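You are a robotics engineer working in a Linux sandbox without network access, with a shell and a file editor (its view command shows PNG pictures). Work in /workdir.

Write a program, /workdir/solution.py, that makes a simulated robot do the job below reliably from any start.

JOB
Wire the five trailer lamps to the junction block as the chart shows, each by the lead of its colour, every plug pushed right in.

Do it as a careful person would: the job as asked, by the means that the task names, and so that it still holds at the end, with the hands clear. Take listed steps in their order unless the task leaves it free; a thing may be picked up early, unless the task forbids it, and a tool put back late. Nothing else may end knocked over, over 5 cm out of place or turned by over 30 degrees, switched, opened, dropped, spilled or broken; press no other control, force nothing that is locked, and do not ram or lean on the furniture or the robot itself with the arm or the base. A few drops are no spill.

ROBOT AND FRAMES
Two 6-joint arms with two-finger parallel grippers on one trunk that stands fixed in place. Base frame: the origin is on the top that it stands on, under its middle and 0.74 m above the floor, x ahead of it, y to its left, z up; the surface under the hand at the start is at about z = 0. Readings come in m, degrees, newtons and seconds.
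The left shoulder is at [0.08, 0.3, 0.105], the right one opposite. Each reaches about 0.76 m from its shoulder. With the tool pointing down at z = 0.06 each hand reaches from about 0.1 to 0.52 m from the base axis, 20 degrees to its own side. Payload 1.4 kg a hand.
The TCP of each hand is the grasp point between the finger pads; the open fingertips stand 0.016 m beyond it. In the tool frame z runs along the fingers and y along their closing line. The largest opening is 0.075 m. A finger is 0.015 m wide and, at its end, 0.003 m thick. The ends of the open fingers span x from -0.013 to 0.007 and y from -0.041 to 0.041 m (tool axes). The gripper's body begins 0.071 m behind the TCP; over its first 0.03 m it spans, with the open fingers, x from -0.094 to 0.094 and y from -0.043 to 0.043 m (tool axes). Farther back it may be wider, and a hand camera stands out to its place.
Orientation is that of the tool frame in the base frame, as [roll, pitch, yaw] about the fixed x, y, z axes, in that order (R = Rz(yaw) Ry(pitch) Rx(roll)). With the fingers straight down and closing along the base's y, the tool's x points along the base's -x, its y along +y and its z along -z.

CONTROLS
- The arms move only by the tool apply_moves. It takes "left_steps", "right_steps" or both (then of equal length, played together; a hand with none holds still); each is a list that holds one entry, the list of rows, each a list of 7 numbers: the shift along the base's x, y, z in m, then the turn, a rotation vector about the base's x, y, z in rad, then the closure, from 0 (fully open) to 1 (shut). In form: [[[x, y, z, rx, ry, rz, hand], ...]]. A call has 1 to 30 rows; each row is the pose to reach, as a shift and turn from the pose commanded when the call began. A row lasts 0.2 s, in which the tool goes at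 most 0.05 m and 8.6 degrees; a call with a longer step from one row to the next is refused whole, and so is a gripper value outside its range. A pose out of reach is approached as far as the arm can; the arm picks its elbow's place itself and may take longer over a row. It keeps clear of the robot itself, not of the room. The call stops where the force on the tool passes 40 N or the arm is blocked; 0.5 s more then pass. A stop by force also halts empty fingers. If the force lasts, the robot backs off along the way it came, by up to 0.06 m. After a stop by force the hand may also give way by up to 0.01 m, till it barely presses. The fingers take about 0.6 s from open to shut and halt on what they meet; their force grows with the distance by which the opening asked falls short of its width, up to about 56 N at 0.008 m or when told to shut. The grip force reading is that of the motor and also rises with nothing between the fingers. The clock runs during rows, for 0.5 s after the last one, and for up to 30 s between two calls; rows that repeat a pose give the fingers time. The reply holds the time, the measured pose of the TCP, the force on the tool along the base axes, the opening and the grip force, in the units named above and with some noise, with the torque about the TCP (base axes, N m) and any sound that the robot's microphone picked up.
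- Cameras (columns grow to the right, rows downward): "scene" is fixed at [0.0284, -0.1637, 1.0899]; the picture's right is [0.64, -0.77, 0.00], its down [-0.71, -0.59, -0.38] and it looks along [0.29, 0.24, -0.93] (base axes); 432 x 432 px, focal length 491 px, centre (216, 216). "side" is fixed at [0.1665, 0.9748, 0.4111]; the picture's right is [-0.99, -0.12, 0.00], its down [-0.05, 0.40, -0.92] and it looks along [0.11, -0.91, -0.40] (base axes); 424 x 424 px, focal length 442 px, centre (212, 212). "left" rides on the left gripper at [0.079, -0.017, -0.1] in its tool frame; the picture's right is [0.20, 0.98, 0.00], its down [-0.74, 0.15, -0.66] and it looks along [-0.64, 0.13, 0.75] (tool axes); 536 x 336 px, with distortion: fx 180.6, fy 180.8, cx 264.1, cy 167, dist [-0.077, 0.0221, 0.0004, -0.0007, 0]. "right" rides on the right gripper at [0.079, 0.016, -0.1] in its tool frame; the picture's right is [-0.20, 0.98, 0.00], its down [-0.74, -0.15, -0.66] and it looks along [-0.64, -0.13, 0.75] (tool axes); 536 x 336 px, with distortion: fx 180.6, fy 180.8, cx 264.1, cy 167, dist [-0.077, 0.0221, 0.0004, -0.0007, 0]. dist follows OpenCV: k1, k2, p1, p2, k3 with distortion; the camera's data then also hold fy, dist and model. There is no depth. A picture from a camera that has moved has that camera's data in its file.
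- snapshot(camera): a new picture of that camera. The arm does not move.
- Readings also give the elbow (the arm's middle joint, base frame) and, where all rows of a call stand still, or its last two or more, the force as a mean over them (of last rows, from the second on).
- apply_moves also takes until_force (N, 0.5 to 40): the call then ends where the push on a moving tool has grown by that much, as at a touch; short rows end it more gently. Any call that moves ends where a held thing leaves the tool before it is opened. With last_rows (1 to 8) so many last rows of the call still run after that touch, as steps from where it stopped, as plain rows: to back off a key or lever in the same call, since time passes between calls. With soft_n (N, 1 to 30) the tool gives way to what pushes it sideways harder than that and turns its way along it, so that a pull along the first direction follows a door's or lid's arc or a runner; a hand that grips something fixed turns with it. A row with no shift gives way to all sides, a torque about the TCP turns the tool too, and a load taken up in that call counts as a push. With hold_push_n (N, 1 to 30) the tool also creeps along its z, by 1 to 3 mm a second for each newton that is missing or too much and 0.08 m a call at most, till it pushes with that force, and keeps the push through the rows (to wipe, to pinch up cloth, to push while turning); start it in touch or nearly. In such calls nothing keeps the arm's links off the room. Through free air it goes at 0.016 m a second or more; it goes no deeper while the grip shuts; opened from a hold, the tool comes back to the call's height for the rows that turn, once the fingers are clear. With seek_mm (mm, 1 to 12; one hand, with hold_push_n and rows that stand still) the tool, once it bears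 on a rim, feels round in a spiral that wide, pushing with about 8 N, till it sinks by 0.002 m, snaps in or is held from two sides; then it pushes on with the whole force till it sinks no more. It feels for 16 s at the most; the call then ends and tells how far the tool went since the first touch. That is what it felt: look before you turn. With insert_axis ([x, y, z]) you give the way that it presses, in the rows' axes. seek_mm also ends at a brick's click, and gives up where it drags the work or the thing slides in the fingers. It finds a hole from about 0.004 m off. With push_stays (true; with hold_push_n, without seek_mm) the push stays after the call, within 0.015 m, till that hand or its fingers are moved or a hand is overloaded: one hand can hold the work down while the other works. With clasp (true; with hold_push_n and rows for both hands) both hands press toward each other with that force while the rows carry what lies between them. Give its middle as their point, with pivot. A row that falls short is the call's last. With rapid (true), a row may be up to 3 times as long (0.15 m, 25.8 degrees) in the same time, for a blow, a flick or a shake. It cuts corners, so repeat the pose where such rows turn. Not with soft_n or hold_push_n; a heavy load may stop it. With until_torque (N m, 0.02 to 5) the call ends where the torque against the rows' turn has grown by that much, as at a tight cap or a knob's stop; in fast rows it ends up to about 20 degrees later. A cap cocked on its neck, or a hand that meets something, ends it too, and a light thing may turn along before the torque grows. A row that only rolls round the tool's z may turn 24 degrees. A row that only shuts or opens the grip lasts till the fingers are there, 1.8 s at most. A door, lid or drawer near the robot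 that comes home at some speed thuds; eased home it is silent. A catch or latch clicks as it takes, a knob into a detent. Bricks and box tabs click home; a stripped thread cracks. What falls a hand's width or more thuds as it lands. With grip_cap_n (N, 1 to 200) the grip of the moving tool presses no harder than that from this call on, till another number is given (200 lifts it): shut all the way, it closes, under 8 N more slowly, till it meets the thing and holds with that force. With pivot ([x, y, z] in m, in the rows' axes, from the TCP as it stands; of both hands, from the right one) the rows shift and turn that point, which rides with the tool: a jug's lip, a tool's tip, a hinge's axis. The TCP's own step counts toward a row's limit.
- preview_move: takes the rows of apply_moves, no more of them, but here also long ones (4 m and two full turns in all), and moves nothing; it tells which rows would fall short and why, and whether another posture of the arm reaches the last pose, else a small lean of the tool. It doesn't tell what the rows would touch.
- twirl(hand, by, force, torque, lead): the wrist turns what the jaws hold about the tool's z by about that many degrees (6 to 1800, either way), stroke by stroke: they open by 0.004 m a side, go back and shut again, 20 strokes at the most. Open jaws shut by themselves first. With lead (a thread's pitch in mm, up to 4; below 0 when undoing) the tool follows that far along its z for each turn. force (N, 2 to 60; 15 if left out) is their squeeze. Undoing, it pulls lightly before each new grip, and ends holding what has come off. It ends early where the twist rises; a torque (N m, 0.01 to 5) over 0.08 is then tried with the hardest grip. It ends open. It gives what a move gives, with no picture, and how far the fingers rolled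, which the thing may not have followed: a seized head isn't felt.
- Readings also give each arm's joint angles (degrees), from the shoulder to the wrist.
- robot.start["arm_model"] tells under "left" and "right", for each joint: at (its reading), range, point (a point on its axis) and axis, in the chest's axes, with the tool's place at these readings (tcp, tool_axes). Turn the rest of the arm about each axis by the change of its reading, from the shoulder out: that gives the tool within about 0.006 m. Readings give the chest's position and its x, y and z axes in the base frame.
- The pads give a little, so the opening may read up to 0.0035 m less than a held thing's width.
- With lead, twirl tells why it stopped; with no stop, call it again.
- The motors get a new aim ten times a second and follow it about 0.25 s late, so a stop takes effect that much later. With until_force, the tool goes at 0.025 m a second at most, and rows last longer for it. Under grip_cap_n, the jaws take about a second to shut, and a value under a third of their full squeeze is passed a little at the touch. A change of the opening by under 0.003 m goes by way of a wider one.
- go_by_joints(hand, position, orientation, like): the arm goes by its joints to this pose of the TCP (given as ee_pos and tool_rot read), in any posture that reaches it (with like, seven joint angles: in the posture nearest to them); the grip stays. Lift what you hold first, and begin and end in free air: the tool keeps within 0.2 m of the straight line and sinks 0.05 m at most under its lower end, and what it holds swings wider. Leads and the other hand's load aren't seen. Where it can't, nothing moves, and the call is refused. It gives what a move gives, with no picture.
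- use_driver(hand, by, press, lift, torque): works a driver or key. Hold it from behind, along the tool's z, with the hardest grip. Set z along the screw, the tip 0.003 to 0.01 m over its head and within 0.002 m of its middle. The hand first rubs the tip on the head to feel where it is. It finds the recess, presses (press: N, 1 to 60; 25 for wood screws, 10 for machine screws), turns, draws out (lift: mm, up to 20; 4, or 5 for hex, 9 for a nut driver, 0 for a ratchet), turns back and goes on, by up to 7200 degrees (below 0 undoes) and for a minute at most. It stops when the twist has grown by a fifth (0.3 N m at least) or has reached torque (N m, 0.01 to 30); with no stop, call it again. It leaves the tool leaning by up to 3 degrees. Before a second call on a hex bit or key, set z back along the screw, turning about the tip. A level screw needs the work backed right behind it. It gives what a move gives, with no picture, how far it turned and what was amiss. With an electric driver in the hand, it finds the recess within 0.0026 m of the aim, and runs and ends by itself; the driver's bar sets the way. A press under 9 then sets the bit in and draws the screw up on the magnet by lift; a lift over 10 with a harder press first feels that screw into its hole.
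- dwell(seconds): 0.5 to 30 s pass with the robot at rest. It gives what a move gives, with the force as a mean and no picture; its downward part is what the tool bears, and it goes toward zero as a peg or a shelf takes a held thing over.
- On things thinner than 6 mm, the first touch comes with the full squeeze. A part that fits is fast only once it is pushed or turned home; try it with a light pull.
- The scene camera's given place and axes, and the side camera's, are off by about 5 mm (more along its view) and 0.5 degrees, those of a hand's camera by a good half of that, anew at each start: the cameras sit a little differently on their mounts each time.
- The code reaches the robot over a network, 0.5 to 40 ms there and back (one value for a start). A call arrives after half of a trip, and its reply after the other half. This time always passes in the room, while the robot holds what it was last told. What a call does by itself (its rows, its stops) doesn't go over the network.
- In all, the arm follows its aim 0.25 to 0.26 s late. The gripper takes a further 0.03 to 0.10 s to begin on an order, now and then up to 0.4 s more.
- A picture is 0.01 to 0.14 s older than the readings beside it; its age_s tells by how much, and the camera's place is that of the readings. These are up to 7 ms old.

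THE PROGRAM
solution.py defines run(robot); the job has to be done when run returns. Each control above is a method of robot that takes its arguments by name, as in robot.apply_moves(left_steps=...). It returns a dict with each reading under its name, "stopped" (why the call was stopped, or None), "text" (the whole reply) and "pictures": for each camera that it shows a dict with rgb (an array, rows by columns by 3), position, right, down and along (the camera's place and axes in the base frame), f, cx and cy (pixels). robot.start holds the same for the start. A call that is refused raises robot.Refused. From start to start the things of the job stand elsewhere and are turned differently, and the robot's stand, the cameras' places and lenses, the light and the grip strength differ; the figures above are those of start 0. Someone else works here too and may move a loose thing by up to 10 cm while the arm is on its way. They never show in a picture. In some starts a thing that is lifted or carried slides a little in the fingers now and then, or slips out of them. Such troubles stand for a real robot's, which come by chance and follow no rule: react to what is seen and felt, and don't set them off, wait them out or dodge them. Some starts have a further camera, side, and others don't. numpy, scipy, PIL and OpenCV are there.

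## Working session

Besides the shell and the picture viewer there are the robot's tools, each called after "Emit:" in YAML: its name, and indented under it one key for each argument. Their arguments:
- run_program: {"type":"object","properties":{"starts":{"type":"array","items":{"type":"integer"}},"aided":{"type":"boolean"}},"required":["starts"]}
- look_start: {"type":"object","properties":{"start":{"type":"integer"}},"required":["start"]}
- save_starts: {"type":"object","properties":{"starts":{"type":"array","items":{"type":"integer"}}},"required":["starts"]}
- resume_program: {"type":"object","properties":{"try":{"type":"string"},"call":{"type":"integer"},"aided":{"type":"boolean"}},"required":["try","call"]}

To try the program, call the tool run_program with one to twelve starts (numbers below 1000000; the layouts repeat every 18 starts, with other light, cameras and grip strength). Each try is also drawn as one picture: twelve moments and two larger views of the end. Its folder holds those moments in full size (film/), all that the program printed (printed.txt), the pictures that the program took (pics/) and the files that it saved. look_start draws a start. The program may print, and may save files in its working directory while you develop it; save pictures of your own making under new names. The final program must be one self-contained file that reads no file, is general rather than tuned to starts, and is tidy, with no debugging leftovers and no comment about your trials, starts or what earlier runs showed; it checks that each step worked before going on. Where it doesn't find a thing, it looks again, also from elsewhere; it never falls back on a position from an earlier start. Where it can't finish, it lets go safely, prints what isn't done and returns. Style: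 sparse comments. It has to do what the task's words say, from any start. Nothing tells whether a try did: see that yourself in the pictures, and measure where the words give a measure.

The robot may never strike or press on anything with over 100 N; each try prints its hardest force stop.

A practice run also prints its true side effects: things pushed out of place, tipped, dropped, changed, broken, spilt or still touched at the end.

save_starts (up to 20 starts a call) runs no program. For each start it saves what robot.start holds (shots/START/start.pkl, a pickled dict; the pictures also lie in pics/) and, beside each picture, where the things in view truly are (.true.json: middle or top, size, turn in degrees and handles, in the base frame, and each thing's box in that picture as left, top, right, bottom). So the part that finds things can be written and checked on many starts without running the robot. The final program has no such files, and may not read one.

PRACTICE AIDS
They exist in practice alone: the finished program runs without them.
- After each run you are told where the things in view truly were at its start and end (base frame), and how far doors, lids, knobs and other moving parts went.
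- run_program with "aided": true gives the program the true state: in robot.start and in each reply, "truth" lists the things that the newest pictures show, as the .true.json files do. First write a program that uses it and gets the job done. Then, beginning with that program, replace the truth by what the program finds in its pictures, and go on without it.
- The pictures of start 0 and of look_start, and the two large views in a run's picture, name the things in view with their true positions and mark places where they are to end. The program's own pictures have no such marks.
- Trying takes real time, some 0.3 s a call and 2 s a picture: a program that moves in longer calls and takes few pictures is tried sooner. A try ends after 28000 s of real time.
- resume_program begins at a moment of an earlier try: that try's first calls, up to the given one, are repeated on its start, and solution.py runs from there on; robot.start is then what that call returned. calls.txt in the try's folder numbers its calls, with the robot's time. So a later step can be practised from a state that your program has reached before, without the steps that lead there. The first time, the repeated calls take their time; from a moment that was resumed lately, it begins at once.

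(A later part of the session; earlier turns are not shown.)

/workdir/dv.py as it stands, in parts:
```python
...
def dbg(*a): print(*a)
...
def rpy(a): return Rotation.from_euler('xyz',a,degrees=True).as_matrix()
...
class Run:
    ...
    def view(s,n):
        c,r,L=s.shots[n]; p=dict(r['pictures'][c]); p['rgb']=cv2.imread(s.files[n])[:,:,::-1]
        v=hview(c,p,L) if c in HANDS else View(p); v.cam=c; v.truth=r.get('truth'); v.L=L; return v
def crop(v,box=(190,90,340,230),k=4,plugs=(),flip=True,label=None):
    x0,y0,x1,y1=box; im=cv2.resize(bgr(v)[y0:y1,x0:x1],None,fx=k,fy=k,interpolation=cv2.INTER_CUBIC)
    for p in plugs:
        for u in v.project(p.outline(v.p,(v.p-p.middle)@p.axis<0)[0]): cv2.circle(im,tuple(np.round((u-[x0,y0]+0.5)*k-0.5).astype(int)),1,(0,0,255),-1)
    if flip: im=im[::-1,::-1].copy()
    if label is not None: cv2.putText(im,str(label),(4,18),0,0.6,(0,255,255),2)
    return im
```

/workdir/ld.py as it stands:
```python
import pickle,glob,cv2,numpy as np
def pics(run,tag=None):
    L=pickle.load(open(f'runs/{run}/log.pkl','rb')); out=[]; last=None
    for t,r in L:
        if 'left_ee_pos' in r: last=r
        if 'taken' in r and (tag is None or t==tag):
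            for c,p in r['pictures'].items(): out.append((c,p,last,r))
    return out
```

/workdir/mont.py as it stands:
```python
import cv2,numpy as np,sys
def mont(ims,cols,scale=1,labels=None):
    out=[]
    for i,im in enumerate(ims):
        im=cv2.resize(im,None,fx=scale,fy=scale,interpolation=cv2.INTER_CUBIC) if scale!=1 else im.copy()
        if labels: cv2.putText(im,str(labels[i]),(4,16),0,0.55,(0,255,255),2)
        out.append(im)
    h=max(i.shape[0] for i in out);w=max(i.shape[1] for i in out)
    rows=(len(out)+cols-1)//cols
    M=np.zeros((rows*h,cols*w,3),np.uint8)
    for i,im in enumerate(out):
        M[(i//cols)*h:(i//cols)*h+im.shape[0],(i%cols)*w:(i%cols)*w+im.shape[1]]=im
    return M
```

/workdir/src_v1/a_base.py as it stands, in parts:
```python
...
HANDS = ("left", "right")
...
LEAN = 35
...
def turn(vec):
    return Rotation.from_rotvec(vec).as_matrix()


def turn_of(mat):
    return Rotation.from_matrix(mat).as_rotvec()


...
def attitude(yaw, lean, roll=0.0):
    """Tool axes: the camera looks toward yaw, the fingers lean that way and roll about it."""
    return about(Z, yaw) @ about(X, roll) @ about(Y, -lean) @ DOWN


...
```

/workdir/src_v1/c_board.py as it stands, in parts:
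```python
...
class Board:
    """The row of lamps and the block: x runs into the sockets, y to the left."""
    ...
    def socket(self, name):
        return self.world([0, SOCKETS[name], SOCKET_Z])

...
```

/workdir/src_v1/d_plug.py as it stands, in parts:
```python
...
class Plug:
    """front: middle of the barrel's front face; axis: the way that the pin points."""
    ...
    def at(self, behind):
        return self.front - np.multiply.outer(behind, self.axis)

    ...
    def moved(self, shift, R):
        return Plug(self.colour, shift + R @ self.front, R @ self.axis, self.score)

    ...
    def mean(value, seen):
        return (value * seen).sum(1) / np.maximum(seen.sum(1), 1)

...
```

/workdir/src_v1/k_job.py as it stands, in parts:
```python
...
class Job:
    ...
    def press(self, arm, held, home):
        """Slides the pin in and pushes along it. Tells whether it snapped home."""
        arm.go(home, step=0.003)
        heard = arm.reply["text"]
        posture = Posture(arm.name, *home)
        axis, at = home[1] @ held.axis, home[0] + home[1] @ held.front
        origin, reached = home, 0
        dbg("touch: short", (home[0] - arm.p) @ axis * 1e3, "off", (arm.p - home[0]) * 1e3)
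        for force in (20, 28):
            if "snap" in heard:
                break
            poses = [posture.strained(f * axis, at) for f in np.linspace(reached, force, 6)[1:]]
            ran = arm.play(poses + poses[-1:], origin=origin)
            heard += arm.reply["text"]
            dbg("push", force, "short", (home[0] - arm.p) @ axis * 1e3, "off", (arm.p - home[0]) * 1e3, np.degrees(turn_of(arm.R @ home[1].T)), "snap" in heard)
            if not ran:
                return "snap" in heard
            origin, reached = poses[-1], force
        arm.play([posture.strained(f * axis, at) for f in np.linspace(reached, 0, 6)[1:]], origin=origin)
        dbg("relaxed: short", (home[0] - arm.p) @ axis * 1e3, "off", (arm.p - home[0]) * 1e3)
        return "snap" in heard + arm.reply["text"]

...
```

View /workdir/v/a.png

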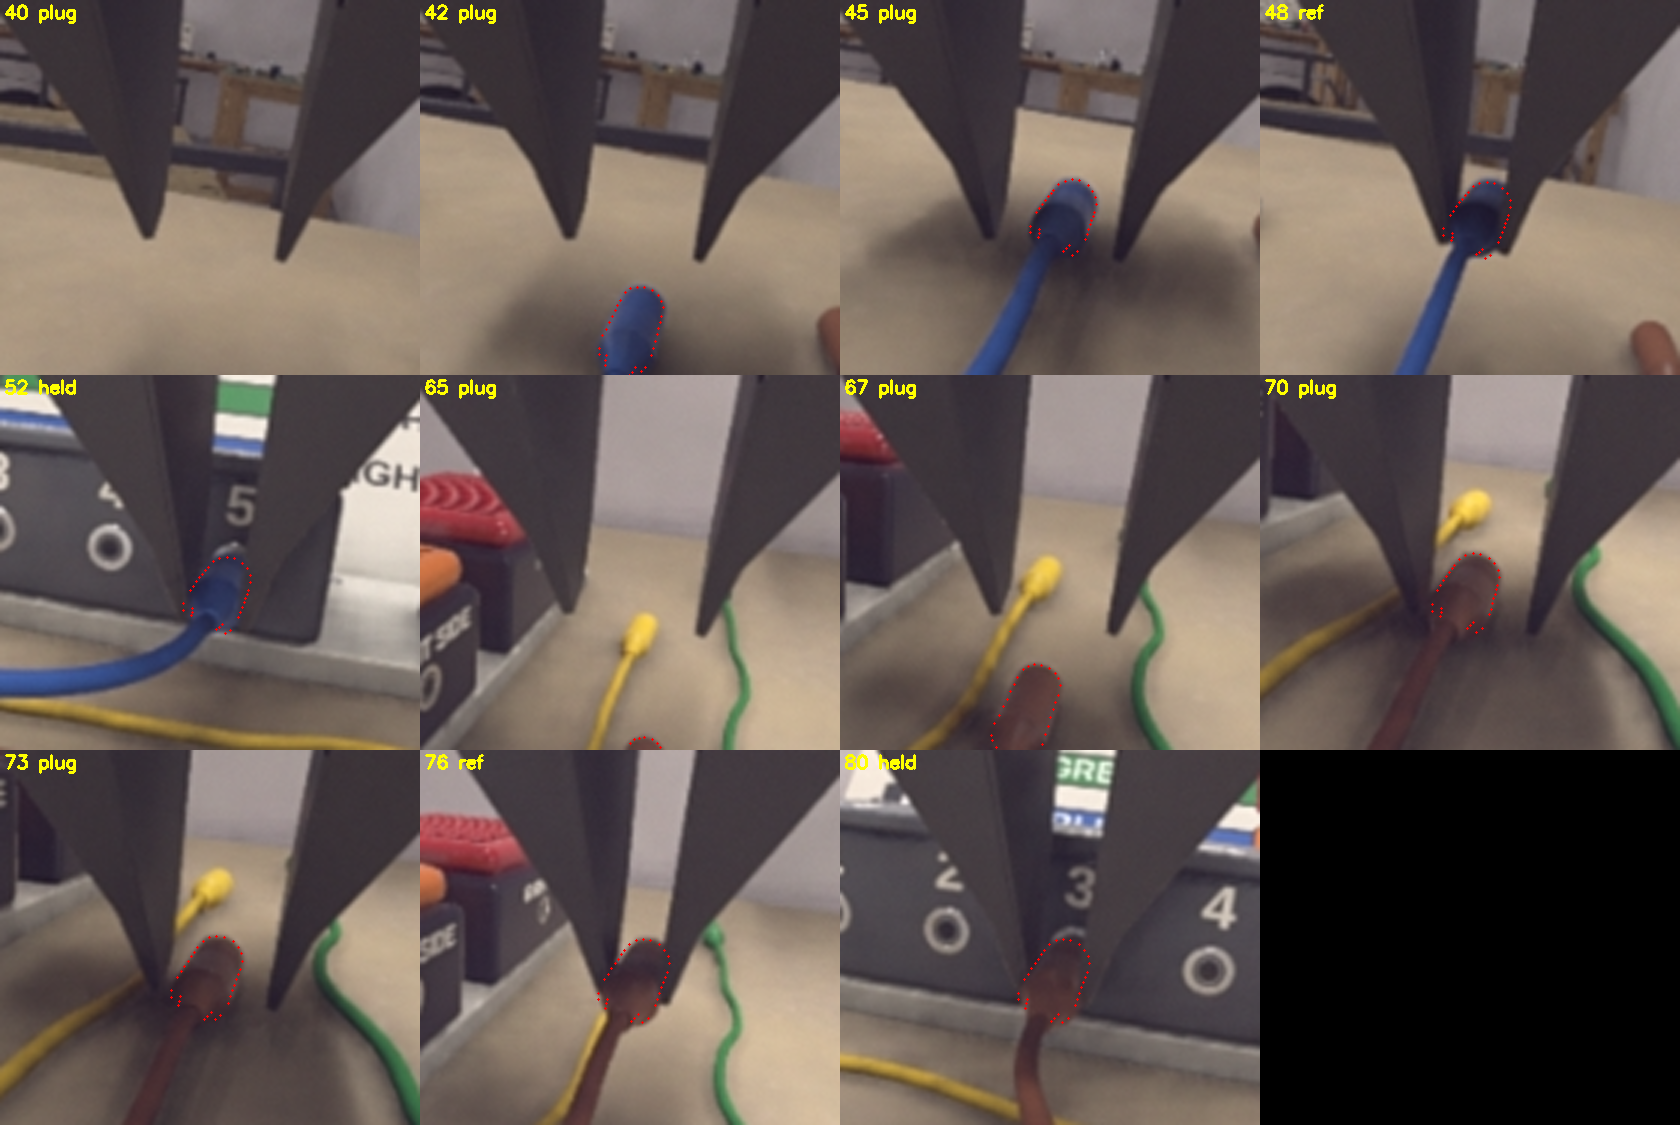

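```bash
cd /workdir && cat > t11.py <<'E'
from dv import *
import sys
# true plug centre in the tool frame from board sightings vs the estimate
def mounts_of(r):
    m={}
    for l in open(r.dir+'/dbg.txt'):
        if ' mount ' in l: m[l.split()[2]]=np.array(l.split('[')[2].split(']')[0].split(),float)/1e3
    return m
def tplug(r,n,colour,near):
    T=[t for t in r.shots[n][1]['truth'] if t['name']==colour+' plug']
    return min(T,key=lambda t:np.linalg.norm(np.array(t['centre'])-near)) if T else None
if __name__=='__main__':
  for name in sys.argv[1:]:
    r=Run(name); line=[l for l in open(r.dir+'/dbg.txt') if ' board ' in l][0]
    B=Board(np.array(line.split('[')[2].split(']')[0].split(),float)/1e3,int(line.split()[-1]))
    seats=[(n,k) for n,ks in r.keeps.items() for t,k in ks if t=='seat']
    off=[]
    for n,k in seats:
        t=tplug(r,n,k['colour'],B.socket(k['name']))
        if t: off.append(np.array(t['centre'])-B.socket(k['name']))
    off=np.array(off); print(name,'home centre - socket',off.mean(0)*1e3,off.std(0)*1e3); o=off.mean(0)
    last=None
    for n,ks in r.keeps.items():
        for tag,k in ks:
            if tag=='ref': new=True
            if tag!='held' or not new: continue
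            new=False
            p,R=k['tool']; P=Plug(k['colour'],k['front'],k['axis']).moved(p,R); t=tplug(r,n,k['colour'],P.middle)
            if t is None: continue
            true=np.array(t['centre'])-o-0.0155*X
            A=attitude(0,LEAN)@R.T
            print(' ',n,r.shots[n][0][0],k['colour'][:2],k['name'].ljust(10),'est',A@(P.at(0.0155)-p)*1e3,'true',A@(true-p)*1e3,'err',(true-P.at(0.0155))*1e3,'tilt',t['tilt'],'est %.1f'%np.degrees(np.arcsin(P.axis[2])))
E
python3 t11.py 006_start0 006_start2 006_start4 006_start9; python3 - <<'E'
import pickle
L=pickle.load(open('/workdir/runs/006_start0/log.pkl','rb'))
print([t for t in L[0][3]['truth'] if 'plug' in t['name']][:2])
E
```

```text
006_start0 home centre - socket [-16.7   -2.03  -1.8 ] [0.46 1.06 0.6 ]
  52 l bl 5          est [10.32 -0.   -9.85] true [ 17.89   0.53 -10.61] err [ 7.6   0.49 -0.48] tilt 92 est -0.3
  80 l br 3          est [  6.22  -0.   -11.21] true [ 13.37   0.03 -13.24] err [ 7.19  0.07 -1.92] tilt 94 est 0.3
  121 r gr right tail est [13.15  0.   -6.55] true [ 16.11   1.57 -10.44] err [ 3.38  1.58 -3.53] tilt 99 est -0.2
  200 l bl right side est [13.69 -0.   -8.46] true [25.66  0.44 -9.89] err [11.99 -0.02 -1.33] tilt 91 est -1.4
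  237 r gr right tail est [10.74  0.   -8.86] true [ 18.61   1.55 -11.63] err [ 7.97  1.62 -2.41] tilt 91 est -0.8
  276 l br left side  est [  7.68   0.   -14.1 ] true [ 12.67  -0.19 -13.92] err [ 4.99 -0.2   0.28] tilt 91 est -0.1
  313 l wh 2          est [11.38 -0.   -7.88] true [ 14.97   0.87 -12.51] err [ 3.59  0.89 -4.63] tilt 89 est -0.2
  345 l wh plate      est [ 9.85 -0.   -8.09] true [ 19.61   0.6  -10.07] err [ 9.8   0.58 -1.8 ] tilt 91 est -0.8
  401 l ye left tail  est [ 7.46  0.   -8.66] true [ 16.84  -2.03 -10.45] err [ 9.39 -1.95 -1.83] tilt 90 est -1.4
  515 r ye 1          est [  6.45   0.   -12.65] true [ 17.84   0.1  -15.32] err [11.6   0.82 -1.35] tilt 91 est -0.2
  600 l gr 4          est [12.55 -0.   -8.99] true [ 19.07   1.04 -10.43] err [ 6.64  1.1  -0.7 ] tilt 98 est -0.2
006_start2 home centre - socket [-4.6  -0.03 -1.5 ] [0.49 1.06 0.67]
  36 l br left side  est [  8.42   0.   -12.92] true [ 14.41  -0.28 -15.72] err [ 6.03 -0.35 -2.71] tilt 91 est -0.6
  72 l bl 5          est [ 9.8  -0.   -9.21] true [ 19.25   0.14 -11.48] err [ 9.5   0.01 -2.02] tilt 91 est -0.6
  138 l wh 2          est [ 8.45 -0.   -8.16] true [ 15.83   0.33 -11.61] err [ 7.37  0.36 -3.49] tilt 89 est -0.6
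  172 l gr 4          est [  8.67  -0.   -10.18] true [ 16.63   0.6  -11.3 ] err [ 8.    0.54 -0.85] tilt 93 est -0.2
  218 l wh plate      est [ 8.41 -0.   -8.84] true [ 19.84   0.54 -10.85] err [11.45  0.52 -1.9 ] tilt 90 est -1.4
  255 r ye 1          est [ 8.16 -0.   -9.49] true [ 12.13  -0.29 -10.68] err [ 3.95  0.17 -1.29] tilt 91 est -0.2
  282 l ye left tail  est [ 8.82 -0.   -9.  ] true [ 19.95  -1.26 -11.6 ] err [11.28 -1.3  -1.85] tilt 93 est -0.2
  358 l ye left tail  est [ 7.2  -0.   -9.05] true [ 17.61  -1.9  -11.56] err [10.52 -1.94 -1.91] tilt 90 est -1.6
  414 r br 3          est [ 10.16  -0.   -10.16] true [14.49 -0.49 -9.63] err [ 4.34 -0.47  0.44] tilt 92 est -0.3
  459 l bl right side est [  9.29  -0.   -11.96] true [ 20.61   1.14 -15.36] err [11.5  -0.24 -2.96] tilt 91 est -0.9
  532 r gr right tail est [ 8.56 -0.   -8.45] true [ 17.04   0.31 -10.5 ] err [ 8.52  0.32 -1.88] tilt 93 est -0.8
006_start4 home centre - socket [-18.71   3.77  -1.71] [0.45 0.99 0.7 ]
  36 l bl 5          est [12.83 -0.   -9.2 ] true [15.75  0.32 -9.75] err [ 2.96  0.31 -0.24] tilt 95 est 0.1
  74 r gr 4          est [ 10.54  -0.   -10.33] true [ 16.18   0.65 -11.74] err [ 5.74  0.63 -0.95] tilt 94 est 0.3
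  111 l wh 2          est [12.97 -0.   -8.39] true [  5.73   0.91 -11.45] err [-7.28  0.95 -2.96] tilt 90 est -0.1
  153 r bl right side est [11.23  0.   -5.19] true [21.35  0.59 -9.31] err [10.34  0.6  -3.53] tilt 97 est -1.2
  231 r bl right side est [13.76  0.   -5.7 ] true [19.04  1.09 -9.68] err [ 5.66  1.1  -3.42] tilt 100 est -0.0
  320 r bl right side est [12.48  0.   -6.74] true [18.29  1.23 -9.29] err [ 5.74  1.25 -2.71] tilt 96 est -0.1
  359 l br 3          est [  6.5   -0.   -15.06] true [ 10.74   0.29 -14.23] err [4.23 0.31 0.87] tilt 93 est 0.1
  435 l ye left tail  est [14.28 -0.   -8.39] true [ 15.25  -2.24 -11.82] err [ 1.3  -2.26 -3.31] tilt 98 est -0.2
  463 l br left side  est [ 10.82  -0.   -12.06] true [ 10.15  -0.81 -13.59] err [-0.66 -0.77 -1.55] tilt 95 est -0.5
006_start9 home centre - socket [-12.86  -5.96  -1.86] [0.64 0.29 0.35]
  36 l br 3          est [ 8.23  0.   -9.4 ] true [12.07  0.2  -9.07] err [3.84 0.19 0.32] tilt 91 est -0.2
  65 l br left side  est [13.53  0.   -9.9 ] true [11.6  -1.2  -9.84] err [-1.93 -1.2  -0.06] tilt 95 est -0.1
  95 l bl 5          est [10.17  0.   -7.87] true [14.91  0.21 -9.27] err [ 4.82  0.22 -1.1 ] tilt 95 est 0.1
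  122 l gr 4          est [ 10.51   0.   -10.26] true [ 16.06   0.55 -10.61] err [ 5.57  0.53 -0.07] tilt 93 est -0.3
  160 l wh 2          est [10.94  0.   -7.45] true [19.24 -0.18 -8.7 ] err [ 8.33 -0.16 -1.01] tilt 93 est -0.3
  189 l wh plate      est [11.03  0.   -7.25] true [21.62  0.42 -8.83] err [10.56  0.36 -1.73] tilt 90 est -1.0
  232 l bl right side est [10.83  0.   -8.68] true [18.49  0.62 -9.79] err [ 7.7   0.33 -0.9 ] tilt 94 est -0.0
[{'name': 'yellow plug', 'centre': [0.396, 0.323, 0.007], 'size': [0.013, 0.013, 0.048], 'yaw': -39.0, 'tilt': 90, 'foot_top_z': [0.0, 0.013]}, {'name': 'yellow plug', 'centre': [0.381, -0.279, 0.007], 'size': [0.013, 0.013, 0.048], 'yaw': -5.0, 'tilt': 90, 'foot_top_z': [0.0, 0.013]}]
```

```bash
cd /workdir && cat > t12.py <<'E'
from t11 import *
r=Run(sys.argv[1]); line=[l for l in open(r.dir+'/dbg.txt') if ' board ' in l][0]
B=Board(np.array(line.split('[')[2].split(']')[0].split(),float)/1e3,int(line.split()[-1])); ims=[]; filled={}
for n,ks in r.keeps.items():
    for t,k in ks:
        if t!='seat': continue
        filled[k['name']]=k['colour']
        v=r.view(n); v.p,v.R=k['p'],k['R']
        P=[Plug(c,B.socket(m),B.R[:,0]) for m,c in filled.items()]
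        ims.append(crop(v,(130,20,400,170),3,P,label=n))
ims=ims[-6:]
cv2.imwrite('v/a.png',np.vstack([np.hstack((ims[i:i+2]+[0*ims[0]]*3)[:2]) for i in range(0,len(ims),2)]))
E
python3 t12.py 006_start0
```

```text
(no output)
```

View /workdir/v/a.png

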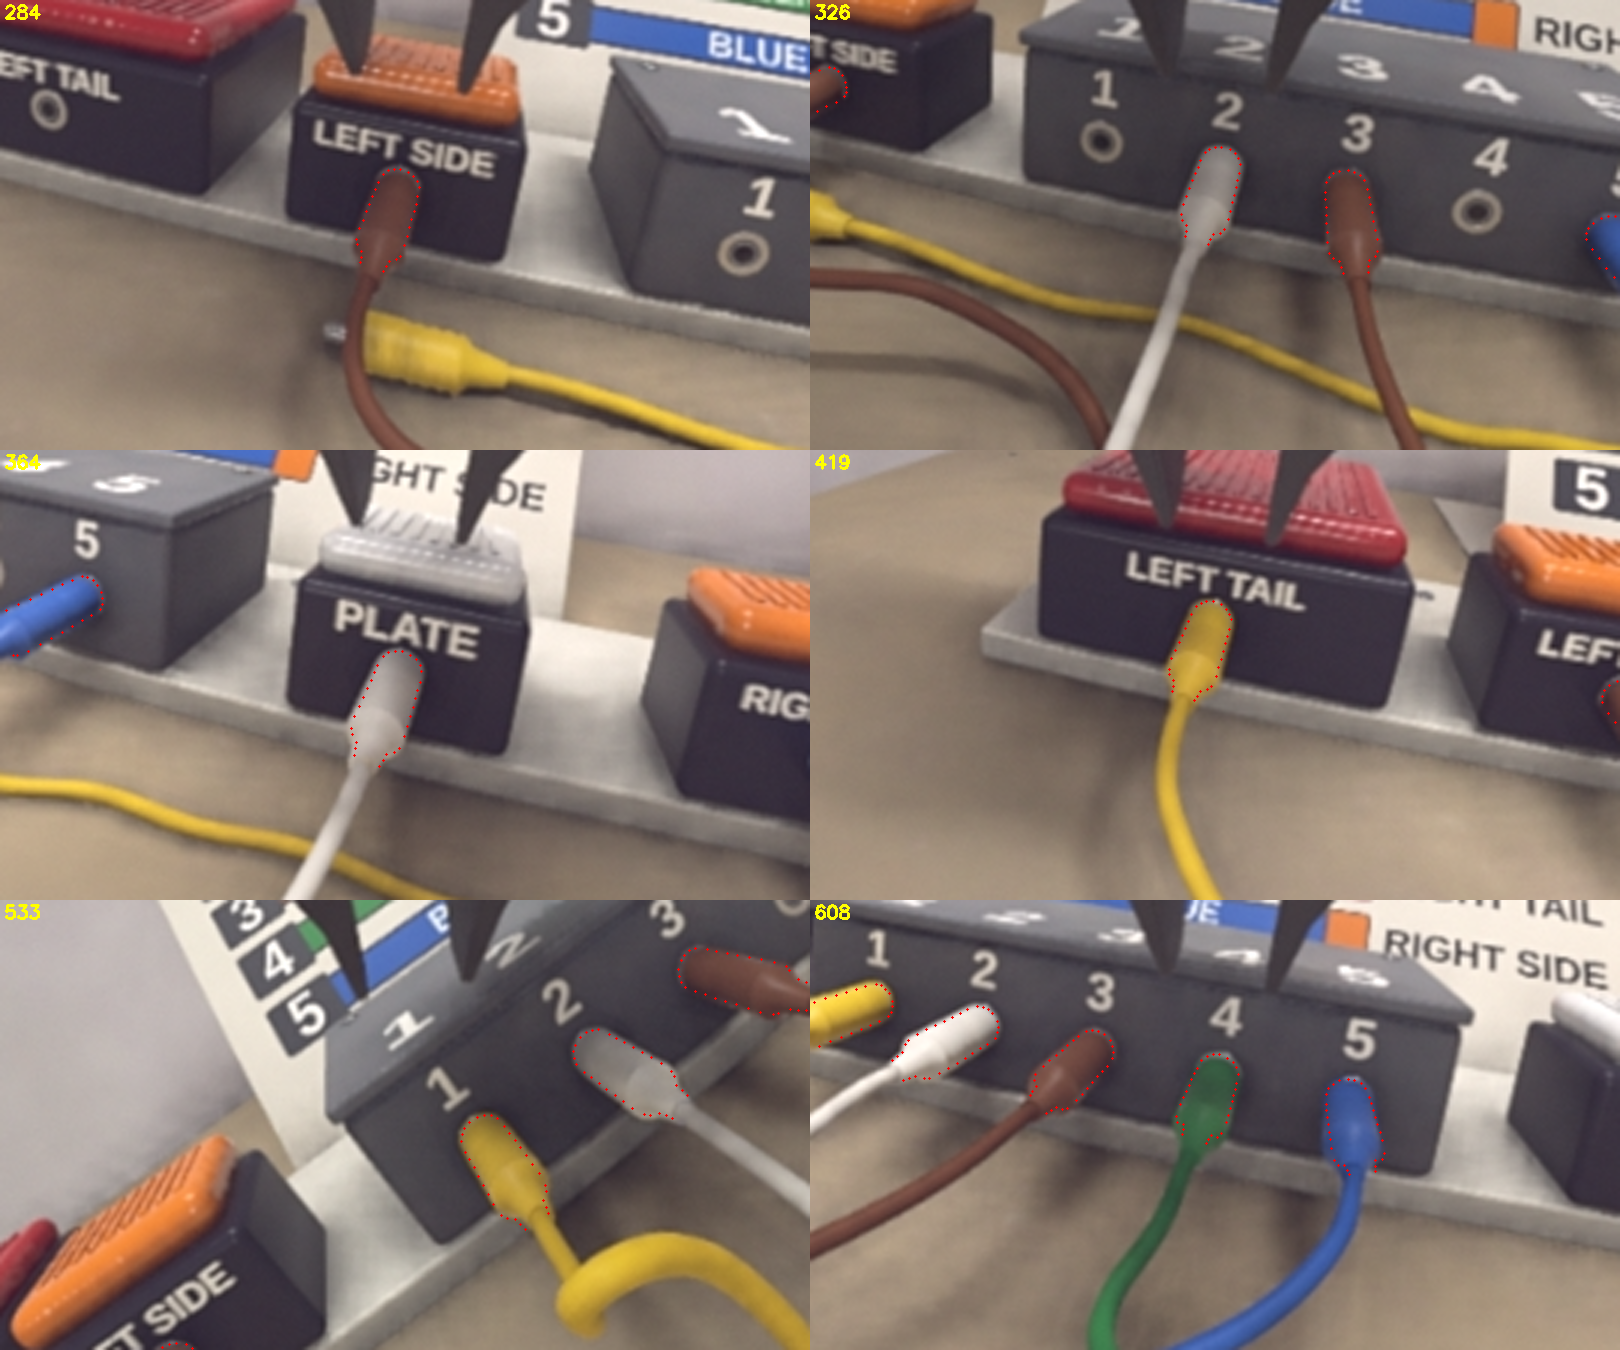

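```bash
cd /workdir && for s in 0 2 4 9; do echo == $s; grep "aim\|touch:\|push\|relaxed\|HOME\|NOT IN" runs/006_start$s/dbg.txt | sed -E 's/^\[[0-9]+\] //; s/off.*(True|False)/\1/; s/ off.*//; s/aim \[[^ ]* */a[/; s/ true.*tilt/t/; s/touch: short/T/; s/push ([0-9]+) short/P\1/; s/relaxed: short/R/; s/(\.[0-9])[0-9]+/\1/g; s/False//; s/True/SNAP/' | awk '{printf "%s%s", $0, (/HOME|NOT/?"\n":" | ")}' | cut -c1-330; done; sed -n '/^\[121\]/,/^\[135\]/p' runs/006_start0/dbg.txt | grep -v sight | cut -c1-200
```

```text
== 0
a[-0.6 0.1]t 92 | T 10.1 | P20 2.1 SNAP | R 6.5 | HOME 5 bluet 94
a[0. 0.8]t 94 | T 10.2 | P20 1.7 SNAP | R 6.6 | HOME 3 brownt 93
a[1.6 -0.8]t 99 | a[0.4 -0.3]t 99 | T 8.0 | P20 2.3  | P28 8.2  | a[-0.9 1.2]t 107 | a[-0.3 1. ]t 106 | T 9.5 | P20 2.5  | P28 9.6  | a[-0.4 3.3]t 106 | a[-0. 0.7]t 106 | T 8.7 | P20 2.4  | P28 10.8  | a[-0.1 0.9]t 111 | T 8.6 | P20 2.3  | P28 10.0  | a[1.4 2. ]t 111 | a[-0.9 0. ]t 111 | T 11.0 | P20 6.2  | P28 12.8  | a[-1.5 -0
a[0.3 -5.5]t 91 | a[-0.1 -6.1]t 91 | a[0.1 -4.6]t 91 | T 18.2 | P20 21.9  | a[-0.3 -4.9]t 98 | a[-0.4 -4.5]t 99 | a[-0.1 -3.5]t 99 | T 14.2 | P20 13.3 SNAP | HOME right side bluet 95
a[-0.4 -3.1]t 91 | a[-0. -2.1]t 91 | a[-0. -2. ]t 91 | T 15.6 | P20 22.4  | a[0.6 -1.6]t 92 | a[0.6 -1.7]t 92 | a[0.6 -1.6]t 92 | T 8.4 | R 8.4 | HOME right tail greent 91
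a[-0.3 -2.5]t 91 | a[-0.2 0.5]t 91 | T 8.2 | P20 -0.4 SNAP | R 4.8 | HOME left side brownt 94
a[-0.9 -2.6]t 89 | a[-0.2 -0.1]t 89 | T 11.4 | P20 21.4  | a[1.1 -0.2]t 89 | T 7.4 | P20 -1.9 SNAP | R 2.8 | HOME 2 whitet 92
a[0.7 -3.7]t 91 | a[0.5 -3.9]t 91 | a[0.5 -3.1]t 91 | T 16.7 | P20 26.5  | a[-0.2 -2.2]t 93 | a[-0.2 -2.3]t 93 | a[-0.4 -2.2]t 93 | T 12.4 | P20 3.2 SNAP | R 8.8 | HOME plate whitet 92
a[-1.4 -4.9]t 90 | a[-1. -4. ]t 90 | a[-0.7 -2.1]t 91 | T 15.9 | P20 30.5  | a[-0.3 -1.6]t 92 | a[-0.4 -1.7]t 92 | a[-0.3 -1.8]t 92 | T 11.0 | P20 10.0 SNAP | HOME left tail yellowt 90
a[-0.8 2.1]t 91 | a[0.5 0.4]t 93 | T 13.2 | P20 3.0  | P28 12.8  | a[2.7 -7.9]t 101 | a[-0.2 -2.5]t 93 | a[-1.4 -0.1]t 89 | T 12.7 | P20 -0.1 SNAP | R 9.0 | HOME 1 yellowt 89
a[1.1 -0.6]t 98 | a[0.2 0.1]t 98 | T 9.6 | P20 1.8 SNAP | R 5.9 | HOME 4 greent 94
== 2
a[-1.4 -2.1]t 91 | a[-1. -1. ]t 91 | a[-0.4 1.1]t 94 | T 9.9 | P20 10.5  | a[1.3 0.3]t 99 | a[0.5 0.3]t 98 | T 10.8 | P20 1.2 SNAP | R 6.5 | HOME left side brownt 95
a[0.7 -2.7]t 91 | a[0.6 -2.8]t 90 | a[0.6 -2.5]t 90 | T 16.3 | P20 26.2  | a[2.6 -4.1]t 90 | a[-0.5 -1.1]t 91 | a[-0.5 -1.2]t 91 | T 11.0 | P20 10.1 SNAP | HOME 5 bluet 90
a[2.7 -2.3]t 89 | a[1.7 -1.8]t 89 | a[0.8 -1.7]t 89 | T 13.9 | P20 24.0  | a[-0.4 0.5]t 90 | T 9.8 | P20 1.7 SNAP | R 6.3 | HOME 2 whitet 90
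a[-0.7 0.3]t 93 | T 10.5 | P20 2.4 SNAP | R 7.3 | HOME 4 greent 93
a[4.7 -4.2]t 90 | a[2.3 -4.8]t 90 | a[1.8 -4.6]t 90 | T 17.6 | P20 22.2  | a[1.4 -5.1]t 90 | a[0.4 -2.1]t 92 | a[0.4 -2.1]t 91 | T 13.6 | P20 12.0 SNAP | HOME plate whitet 90
a[-2.1 -0.3]t 91 | a[-0.2 1.2]t 91 | T 8.2 | P20 -4.8 SNAP | R 2.4 | HOME 1 yellowt 91
a[-1.3 1.3]t 93 | a[-1.2 1.2]t 93 | a[-1.1 0.5]t 94 | T 12.3 | P20 13.3  | a[-2.4 -3.1]t 112 | a[-1.5 -2.2]t 112 | a[-1.1 -1.8]t 112 | T 15.4 | P20 16.4  | a[-1. -2.4]t 110 | a[-0.9 -1.6]t 111 | a[-1.2 -1.5]t 111 | T 13.4 | P20 17.7  | a[-0.6 -0.8]t 115 | T 14.8 | P20 22.4  | a[1. -0. ]t 118 | T 13.8 | P20 25.0  | a[-2. -1.2]t 1
a[-4.7 -4.3]t 90 | a[-4.1 -4.2]t 90 | a[-2.5 -4.6]t 90 | T 17.0 | P20 23.6  | a[-0.7 -2.1]t 91 | a[-0.6 -2.1]t 91 | a[-0.6 -2.2]t 91 | T 9.7 | R 9.8 | HOME left tail yellowt 90
a[1.6 -2.1]t 92 | a[0.9 -1. ]t 92 | a[1. 1.2]t 92 | T 8.7 | P20 -2.7 SNAP | R 3.7 | HOME 3 brownt 91
a[2.6 -2.9]t 91 | a[0.8 -3.8]t 91 | a[-0.7 -4.7]t 91 | T 17.2 | P20 20.8  | a[0.5 -5.5]t 92 | a[0.4 -4.8]t 93 | a[-0.4 -2.5]t 94 | T 12.3 | P20 12.7 SNAP | HOME right side bluet 93
a[0.7 -4.9]t 93 | a[0.4 -3.5]t 93 | a[0.1 -1.3]t 93 | T 15.2 | P20 10.5  | a[1. 0.1]t 95 | T 11.9 | P20 9.4 SNAP | HOME right tail greent 93
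== 4
a[-1.2 -2. ]t 95 | a[-0.3 -1.4]t 94 | a[0.1 -0. ]t 95 | T 6.1 | P20 -3.6 SNAP | R 1.5 | HOME 5 bluet 93
a[-0.5 -0.2]t 94 | T 9.4 | P20 -0.4 SNAP | R 5.1 | HOME 4 greent 93
a[-0.8 -1.4]t 90 | a[0.1 -0.7]t 90 | T 1.1 | P20 -3.9  | P28 12.4  | a[0.1 1.1]t 91 | T 1.2 | P20 -12.3 SNAP | R -6.3 | HOME 2 whitet 91
a[-2.8 -6.3]t 97 | a[-1.7 -4.8]t 97 | a[-0.7 -3.7]t 97 | T 18.3 | P20 24.3  | a[-0.3 -3.4]t 100 | a[-0.1 -3.8]t 100 | a[-0.1 -3.6]t 100 | T 12.8 | P20 14.3  | a[-2.9 -1.2]t 114 | a[-1.9 -1.2]t 115 | a[-0.3 -1. ]t 115 | T 12.4 | P20 15.1  | a[0.7 0.2]t 123 | T 12.6 | P20 7.3  | P28 19.5  | a[1.6 0.4]t 126 | a[-1.3 0.6]t 126 | a[-
a[-0.3 -1.9]t 100 | a[-0.5 -0.9]t 101 | T 9.3 | P20 4.4  | P28 11.5  | a[-0.2 0.2]t 110 | T 10.3 | P20 4.2  | P28 11.6  | a[0.3 1.5]t 110 | a[0.8 1.4]t 110 | a[-0. -0.5]t 110 | T 9.4 | P20 4.7  | P28 11.1  | a[-0.4 -0.1]t 114 | T 11.2 | P20 6.4  | P28 17.0  | a[0.7 -0.2]t 115 | T 9.4 | P20 4.4  | P28 14.4  | a[0.2 1.6]t 114 | a[
a[0.6 -1.6]t 96 | a[0.1 0.8]t 96 | T 9.4 | P20 0.7 SNAP | R 5.6 | HOME right side bluet 96
a[0. -0.1]t 93 | T 8.6 | P20 -1.9 SNAP | R 3.0 | HOME 3 brownt 91
a[-2. -2. ]t 98 | a[-0. 0.8]t 98 | T 4.3 | P20 -4.4 SNAP | R 0.4 | HOME left tail yellowt 94
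a[4.4 -2.9]t 95 | a[1.1 0.3]t 95 | T 3.5 | P20 -6.2 SNAP | R -1.0 | HOME left side brownt 89
== 9
a[1.7 -0.5]t 91 | a[1.6 -0.1]t 91 | a[-0.2 0.4]t 91 | T 8.0 | P20 -1.8 SNAP | R 3.3 | HOME 3 brownt 91
a[0.7 -1.1]t 95 | a[0.5 -0. ]t 95 | T 4.4 | P20 -6.0 SNAP | R -1.7 | HOME left side brownt 94
a[0.8 -1. ]t 95 | a[-0.9 -0.4]t 95 | T 8.1 | P20 -0.5 SNAP | R 3.8 | HOME 5 bluet 94
a[2.3 -0.2]t 93 | a[1.3 -0.2]t 93 | a[-0.5 -0.4]t 93 | T 7.5 | P20 -0.9 SNAP | R 3.9 | HOME 4 greent 92
a[0.2 0.7]t 93 | T 10.8 | P20 3.0 SNAP | R 7.6 | HOME 2 whitet 94
a[1.7 -4.9]t 90 | a[0.7 -3.7]t 89 | a[0.8 -3.7]t 89 | T 16.6 | P20 11.0  | P28 22.8  | a[0.1 -2.8]t 94 | a[0. -2.9]t 94 | a[0.1 -2.9]t 94 | T 12.2 | P20 3.2 SNAP | R 8.8 | HOME plate whitet 92
a[-0.9 -2.3]t 94 | a[-1.2 -1.8]t 94 | a[-0.4 -0.9]t 95 | T 10.8 | P20 -0.9 SNAP | R 6.3 | HOME right side bluet 94
[121] aim [-6.2 1.6 -0.8] true (404 -279 29) tilt 99
[122]  mv r 2 [ 0.2 -1.4 0.6] [ 0.1 -0.2 -0.3] -> t188.9 [ 391.4 -280.1 30.1] F [ 2.5 0.3 -0.6] w12.0 
[123] aim [-6.5 0.4 -0.3] true (404 -280 30) tilt 99
[124]  mv r 6 [15. -0.4 0.4] [0.2 0.2 0.1] -> t190.8 [ 398.7 -280.3 28.5] F [-14. 1.1 8.6] w12.0 
[124] touch: short 8.035 off [-8.1 0.3 -2.5]
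[125]  mv r 6 [71.9 -2.7 65.2] [ 0.1 -21.7 -1.9] -> t192.5 [ 404.5 -280.2 31.1] F [-30.4 1.7 3.9] w12.0 
[125] push 20 short 2.353 off [-2.3 0.4 0.1] [ 0.3 0.7 -0.3] False
[126]  mv r 6 [21.6 -1.7 32.7] [ 0.2 -8.7 -0.9] -> t193.6 [ 398.5 -280.2 28.2] F [-0.2 0.7 4. ] w12.0 stopped in row 3 (right hand): the arm was blocked; the commanded pose is n 
[126] push 28 short 8.233 off [-8.3 0.4 -2.8] [ 0.3 2.2 -0. ] False
[127]  mv r 3 [-12. 0. 0.] [ 0. -0. -0.] -> t194.7 [ 391.8 -280.2 29.6] F [ 2.8 0.2 -0.2] w12.0 
[128]  mv r 2 [ 0.5 -0.4 4.4] [-0.3 -0.9 0. ] -> t195.7 [ 393.4 -280.8 35.1] F [ 1.6 0.2 -0.1] w12.0 
[129] aim [-4.1 -0.9 1.2] true (406 -282 36) tilt 107
[130]  mv r 2 [-1.9 0.9 -1. ] [-0.3 0.4 0.2] -> t196.8 [ 392.8 -279.9 34.8] F [-0.5 -0.2 0.4] w12.0 
[131] aim [-5.1 -0.3 1. ] true (405 -281 36) tilt 106
[132]  mv r 5 [13.6 0.2 -1. ] [-0.1 -0. 0.1] -> t198.5 [ 396.8 -279.2 28.7] F [-5.2 -0.6 -0.2] w12.0 
[132] touch: short 9.567 off [-9.8 0.3 -5.8]
[133]  mv r 6 [71.7 -2.3 65.1] [ 0.2 -21.6 -1.9] -> t200.3 [ 403.8 -280.4 31.6] F [-17. 2.3 -1.3] w12.0 
[133] push 20 short 2.590 off [-2.8 -0.9 -2.9] [-0.3 0.4 -0.3] False
[134]  mv r 6 [21.5 -1.5 32.6] [ 0.3 -8.6 -0.9] -> t201.5 [ 396.6 -280.2 28.7] F [-1.1 0.4 3.6] w12.0 stopped in row 4 (right hand): the arm was blocked; the commanded pose is n 
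[134] push 28 short 9.686 off [-10. -0.7 -5.8] [-0.2 2.5 -0.1] False
[135]  mv r 3 [-12. 0. 0.] [0. 0. 0.] -> t202.6 [ 390.1 -280.4 29.9] F [3.3 0.1 0.1] w12.0 
```

```bash
cd /workdir && cat > t13.py <<'E'
from dv import *
rows=[]
for s in (0,2,4,9):
    r=Run(f'006_start{s}'); st={h:None for h in HANDS}; S=r.calls[0][2]
    meas={h:(np.array(S[h+'_ee_pos']),rpy(S[h+'_tool_rot'])) for h in HANDS}; err={h:(np.zeros(3),np.zeros(3),0) for h in HANDS}
    for n in sorted(r.calls):
        kind,a,rep=r.calls[n]
        if kind!='apply_moves': continue
        h='left' if 'left_steps' in a else 'right'; row=np.array(a[h+'_steps'][0][-1]); p=np.array(rep[h+'_ee_pos']); R=rpy(rep[h+'_tool_rot'])
        e=meas[h][0]+row[:3]-p; er=np.degrees(turn_of(turn(row[3:6])@meas[h][1]@R.T))
        rows.append((s,n,bool(rep['stopped']),err[h][2],*err[h][0]*1e3,*e*1e3,np.linalg.norm(row[:3])*1e3,*err[h][1],*er))
        meas[h]=(p,R); err[h]=(e,er,bool(rep['stopped']))
A=np.array(rows,float); ok=(A[:,2]==0)&(A[:,3]==0)
pe=A[:,4:7]; e=A[:,7:10]; m=np.linalg.norm(pe,axis=1)
for lo,hi in((0,1),(1,2),(2,3),(3,4),(4,6),(6,9),(9,14),(14,25),(25,200)):
    k=ok&(m>=lo)&(m<hi)&(A[:,10]>3)
    f=-(pe[k]*e[k]).sum(1)/m[k]**2 if lo else 0*m[k]
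    print(lo,hi,k.sum(),'carry',np.percentile(f,[10,25,50,75,90]),'|e|',np.median(np.linalg.norm(e[k],axis=1)).round(1))
r=Run('006_start0'); print(r.calls[28][2]['text']); print(r.calls[126][2]['stopped']); print(r.calls[54][2].keys())
E
python3 t13.py
```

```text
0 1 151 carry [0. 0. 0. 0. 0.] |e| 1.7
1 2 203 carry [-1.81 -0.37  0.23  0.97  1.54] |e| 2.0
2 3 132 carry [-0.66 -0.05  0.35  0.78  1.08] |e| 2.1
3 4 93 carry [-1.11 -0.68  0.16  0.54  0.84] |e| 2.9
4 6 75 carry [-2.41 -0.92 -0.2   0.31  0.75] |e| 3.4
6 9 56 carry [-7.67 -2.67 -0.49 -0.01  0.31] |e| 4.9
9 14 42 carry [-7.76 -7.23 -5.41  0.09  0.39] |e| 72.9
14 25 23 carry [-3.34 -0.23 -0.1   0.04  0.15] |e| 3.5
25 200 26 carry [1.03 1.04 1.04 1.06 1.06] |e| 80.1
time: 45.5
left_ee_pos: [0.3608, -0.1515, 0.0326]
left_tool_rot: [-179.7, 35.2, 88.9]
left_ft_force: [-0.5, 0.9, -0.4]
left_ft_torque: [-0.02, 0.0, -0.04]
left_width: 0.0263
left_finger_force: 0.1
left_joint angles: [52.3, 45.8, 0.0, 64.8, 40.8, 68.6, -33.4]
left_elbow: [0.1885, 0.1336, 0.2884]
right_ee_pos: [0.1996, -0.3996, 0.1476]
right_tool_rot: [-180.0, 2.9, -179.7]
right_ft_force: [0.4, -0.6, 0.5]
right_ft_torque: [0.02, -0.01, 0.01]
right_width: 0.0305
right_finger_force: 0.0
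right_joint angles: [-29.6, -15.9, 0.0, 112.6, 80.7, 88.6, -29.8]
right_elbow: [0.0133, -0.276, 0.3575]
left joints allow a turn about the tool's z of: [80.0, -150.0]
chest position: [0.0, 0.0001, 0.105]
chest axes: [[1.0, 0.0, 0.0], [0.0, 1.0, 0.0], [0.0, 0.0, 1.0]]
stopped in row 2 (left hand): the force on the tool changed by as much as was asked; the commanded pose now lies on the row's line, as far along as the tool got
stopped in row 3 (right hand): the arm was blocked; the commanded pose is now the measured one
dict_keys(['stopped', 'text', 'time', 'left_ee_pos', 'left_tool_rot', 'left_ft_force', 'left_ft_torque', 'left_width', 'left_finger_force', 'left_joint angles', 'left_elbow', 'right_ee_pos', 'right_tool_rot', 'right_ft_force', 'right_ft_torque', 'right_width', 'right_finger_force', 'right_joint angles', 'right_elbow', "left joints allow a turn about the tool's z of", 'chest position', 'chest axes', 'heard', 'truth', 'pictures'])
```

```bash
cd /workdir && cat > t13.py <<'E'
from dv import *
r=Run('006_start9'); S=r.calls[0][2]
cmd={h:(np.array(S[h+'_ee_pos']),rpy(S[h+'_tool_rot'])) for h in HANDS}
for n in sorted(r.calls)[:110]:
    kind,a,rep=r.calls[n]
    if kind!='apply_moves': continue
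    h='left' if 'left_steps' in a else 'right'; row=np.array(a[h+'_steps'][0][-1]); p=np.array(rep[h+'_ee_pos']); R=rpy(rep[h+'_tool_rot'])
    cmd[h]=(cmd[h][0]+row[:3],turn(row[3:6])@cmd[h][1])
    if rep['stopped']: cmd[h]=(p,R)
    print(n,h[0],np.round(row[:3]*1e3).astype(int),'d',np.round((p-cmd[h][0])*1e3,1),np.round(np.degrees(turn_of(R@cmd[h][1].T)),1),'F',np.round(rep[h+'_ft_force']).astype(int),'STOP' if rep['stopped'] else '')
E
python3 t13.py | head -64
```

```text
1 l [  -3 -120   21] d [-1.9 -0.2  1. ] [ 0.2 -0.2 -0.2] F [1 1 1] 
3 r [-197 -102   20] d [ 1.1 -2.   3.4] [-0.6  0.2 -0.2] F [ 1 -1  0] 
5 l [ 160 -244  -51] d [-0.2  2.3  0.4] [ 0.1  0.2 -0.3] F [ 0 -1  2] 
7 l [  3 132   1] d [ 0.3  2.6 -1.6] [0.1 0.1 0.2] F [2 0 2] 
9 l [  0 140   1] d [-0.6  2.3 -0.2] [-0.3  0.1  0.2] F [1 2 2] 
11 l [-162  -30   50] d [ 1.  -0.2 -1.2] [-0.2 -0.3  0.1] F [1 0 0] 
12 r [157 478 -53] d [ 1.2 -2.7 -1.2] [-0.2  0.2  0.3] F [2 3 1] 
14 r [  10 -181   -1] d [-0.7 -0.6  2.4] [-0.3 -0.  -0.3] F [2 1 2] 
16 r [  -1 -149   -8] d [-1.3 -0.9  2.4] [-0.1 -0.2 -0.3] F [0 0 1] 
18 r [-165 -147   60] d [ 2.6 -0.4 -0.2] [ 0.1 -0.2 -0.2] F [-2  1 -3] 
23 l [ 133 -494  -54] d [1.  1.5 2.7] [0.1 0.2 0.2] F [2 0 1] 
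25 l [-16 -27 -47] d [2.2 0.1 1.4] [-0.1  0.1 -0.1] F [-1  2  0] 
27 l [ -1   2 -12] d [ 1.   0.1 -0.3] [-0.1  0.2 -0.3] F [ 4 -5  1] 
28 l [  2   0 -31] d [0. 0. 0.] [0. 0. 0.] F [-2  3  0] STOP
30 l [0 0 0] d [-1.9  1.1 -0.8] [0.2 0.5 0.1] F [ 3 -3  2] 
31 l [ 4 17 49] d [-0.6  0.1 -4.4] [ 0.6 -0.3 -0. ] F [-2  0 -3] 
33 l [ 45 254 -11] d [ 0.3 -1.5 -1.6] [ 0.6  0.6 -0. ] F [0 0 2] 
35 l [ 25   0 -14] d [ 1.5  1.1 -2.2] [0.8 0.7 0. ] F [-2  1  0] 
37 l [-1 -2  0] d [ 1.5  2.1 -2.2] [0.8 0.7 0.1] F [ 2 -1  0] 
39 l [-1 -2  0] d [ 1.4  1.  -1.7] [0.7 0.8 0.1] F [-1  1 -2] 
41 l [14  0  0] d [-6.7  2.7 -1.8] [1.6 2.2 0.1] F [-9  4  7] 
42 l [ 74 -10  56] d [-70.8  13.3 -54.9] [ 6.  20.7 -4.3] F [-24   1   2] 
43 l [-74  10 -56] d [-1.9  1.8 -1.9] [ 1.  1. -0.] F [-6  4  1] 
44 l [0 0 0] d [-1.1  1.4 -1.5] [1.  0.9 0. ] F [0 1 1] 
45 l [-10   0  45] d [ 2.1 -0.7 -1.2] [ 0.7  0.5 -0.2] F [ 1  1 -2] 
47 l [-199  255   60] d [ 1.6  0.8 -0.4] [0.8 0.2 0.1] F [-1  0 -2] 
52 l [158  31 -59] d [ 0.9 -0.2 -2. ] [-0.7  0.5 -0.1] F [0 0 1] 
54 l [  0  28 -41] d [ 1.2  0.  -2. ] [-0.4  0.5  0. ] F [0 0 1] 
56 l [ -2   0 -16] d [ 0.9  0.2 -2.1] [-0.5  0.4  0.2] F [0 0 1] 
57 l [  0  -1 -32] d [0. 0. 0.] [0. 0. 0.] F [ 1 -1  0] STOP
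59 l [0 0 0] d [ 1.  -0.7 -0.7] [-0.   0.1 -0. ] F [-3 -1  1] 
60 l [  0 -18  50] d [-0.3 -2.9 -2.6] [-0.3  0.5 -0.2] F [ 0  2 -2] 
62 l [   9 -140  -11] d [-2.8  0.2 -1.1] [0.6 0.1 0.1] F [0 2 1] 
64 l [ 28  32 -13] d [-1.1  0.5 -2.5] [0.5 0.1 0.1] F [-2 -1 -1] 
66 l [-1 -1  1] d [ 1.2  0.2 -2.5] [ 0.2  0.1 -0. ] F [ 0  0 -1] 
68 l [12 -1  0] d [-3.3 -0.4 -3.2] [0.6 1.1 0. ] F [-8  1 -1] 
69 l [75  6 68] d [-68.3  -6.1 -66.9] [-1.7 21.3  0.7] F [ -9  -1 -11] 
70 l [-75  -6 -68] d [ 3.  -0.6 -2.4] [1.1 0.1 0.2] F [  6   3 -12] 
71 l [0 0 0] d [ 3.  -3.2 -1. ] [ 0.4  0.3 -0.1] F [ 2  1 -3] 
72 l [-10   0  45] d [ 2.4 -0.8 -0.6] [0.3 0.3 0.2] F [ 1  0 -2] 
74 l [-195   67   61] d [-3.6 -2.9 -0.9] [ 0.2  0.1 -0.1] F [ 0  0 -1] 
79 l [106  52 -58] d [-0.5 -1.7 -0.1] [-0.2  0.1 -0.2] F [3 2 1] 
81 l [ -2  13 -39] d [-0.9 -1.3 -1. ] [-0.3  0.2 -0.3] F [ 0 -1  1] 
83 l [  0  -2 -13] d [-0.5 -1.  -0.2] [-0.4  0.5 -0.4] F [1 0 2] 
84 l [  0  -1 -33] d [0. 0. 0.] [0. 0. 0.] F [-3 -1  0] STOP
86 l [0 4 5] d [ 0.7 -0.2 -1.9] [ 0.2 -0.   0.1] F [-2 -1  0] 
87 l [  0  -1 -17] d [0. 0. 0.] [0. 0. 0.] F [ 0 -2  2] STOP
89 l [0 0 0] d [ 0.   0.3 -0.4] [-0.3 -0.3  0.1] F [2 0 2] 
90 l [ -1 -18  50] d [-2.8 -0.  -1.6] [-0.7 -0.1 -0.2] F [ 1  1 -2] 
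92 l [  66 -378  -13] d [ 0.2  0.8 -0.4] [0.1 0.1 0. ] F [-2  2  0] 
94 l [ 23  -1 -12] d [-1.3  1.2 -1.5] [0.  0.  0.2] F [-2  2  0] 
96 l [ 1 -1  1] d [-0.9  0.1 -1.8] [-0.3  0.4  0. ] F [-3  3 -1] 
98 l [14  1  0] d [-9.4  1.5 -2.2] [ 0.3  2.1 -0.9] F [-11   2   7] 
99 l [63 -9 49] d [-63.6  10.8 -48.7] [ 5.5 17.9 -6.7] F [-26   2   5] 
100 l [-63   9 -49] d [-5.1  0.7 -1.6] [ 0.1  1.  -0.3] F [ 2 -4  4] 
101 l [0 0 0] d [-4.   0.9 -2.1] [ 0.1  1.1 -0.2] F [-3  2  1] 
102 l [-10   0  45] d [-0.8  0.  -3.3] [-0.2  0.6 -0.1] F [ 1  0 -1] 
104 l [-196  333   63] d [-3.2 -2.3 -0.4] [ 0.  -0.   0.1] F [-1  0 -2] 
109 l [179   6 -59] d [-1.2 -0.  -1.1] [-0.6 -0.  -0.3] F [0 0 1] 
```

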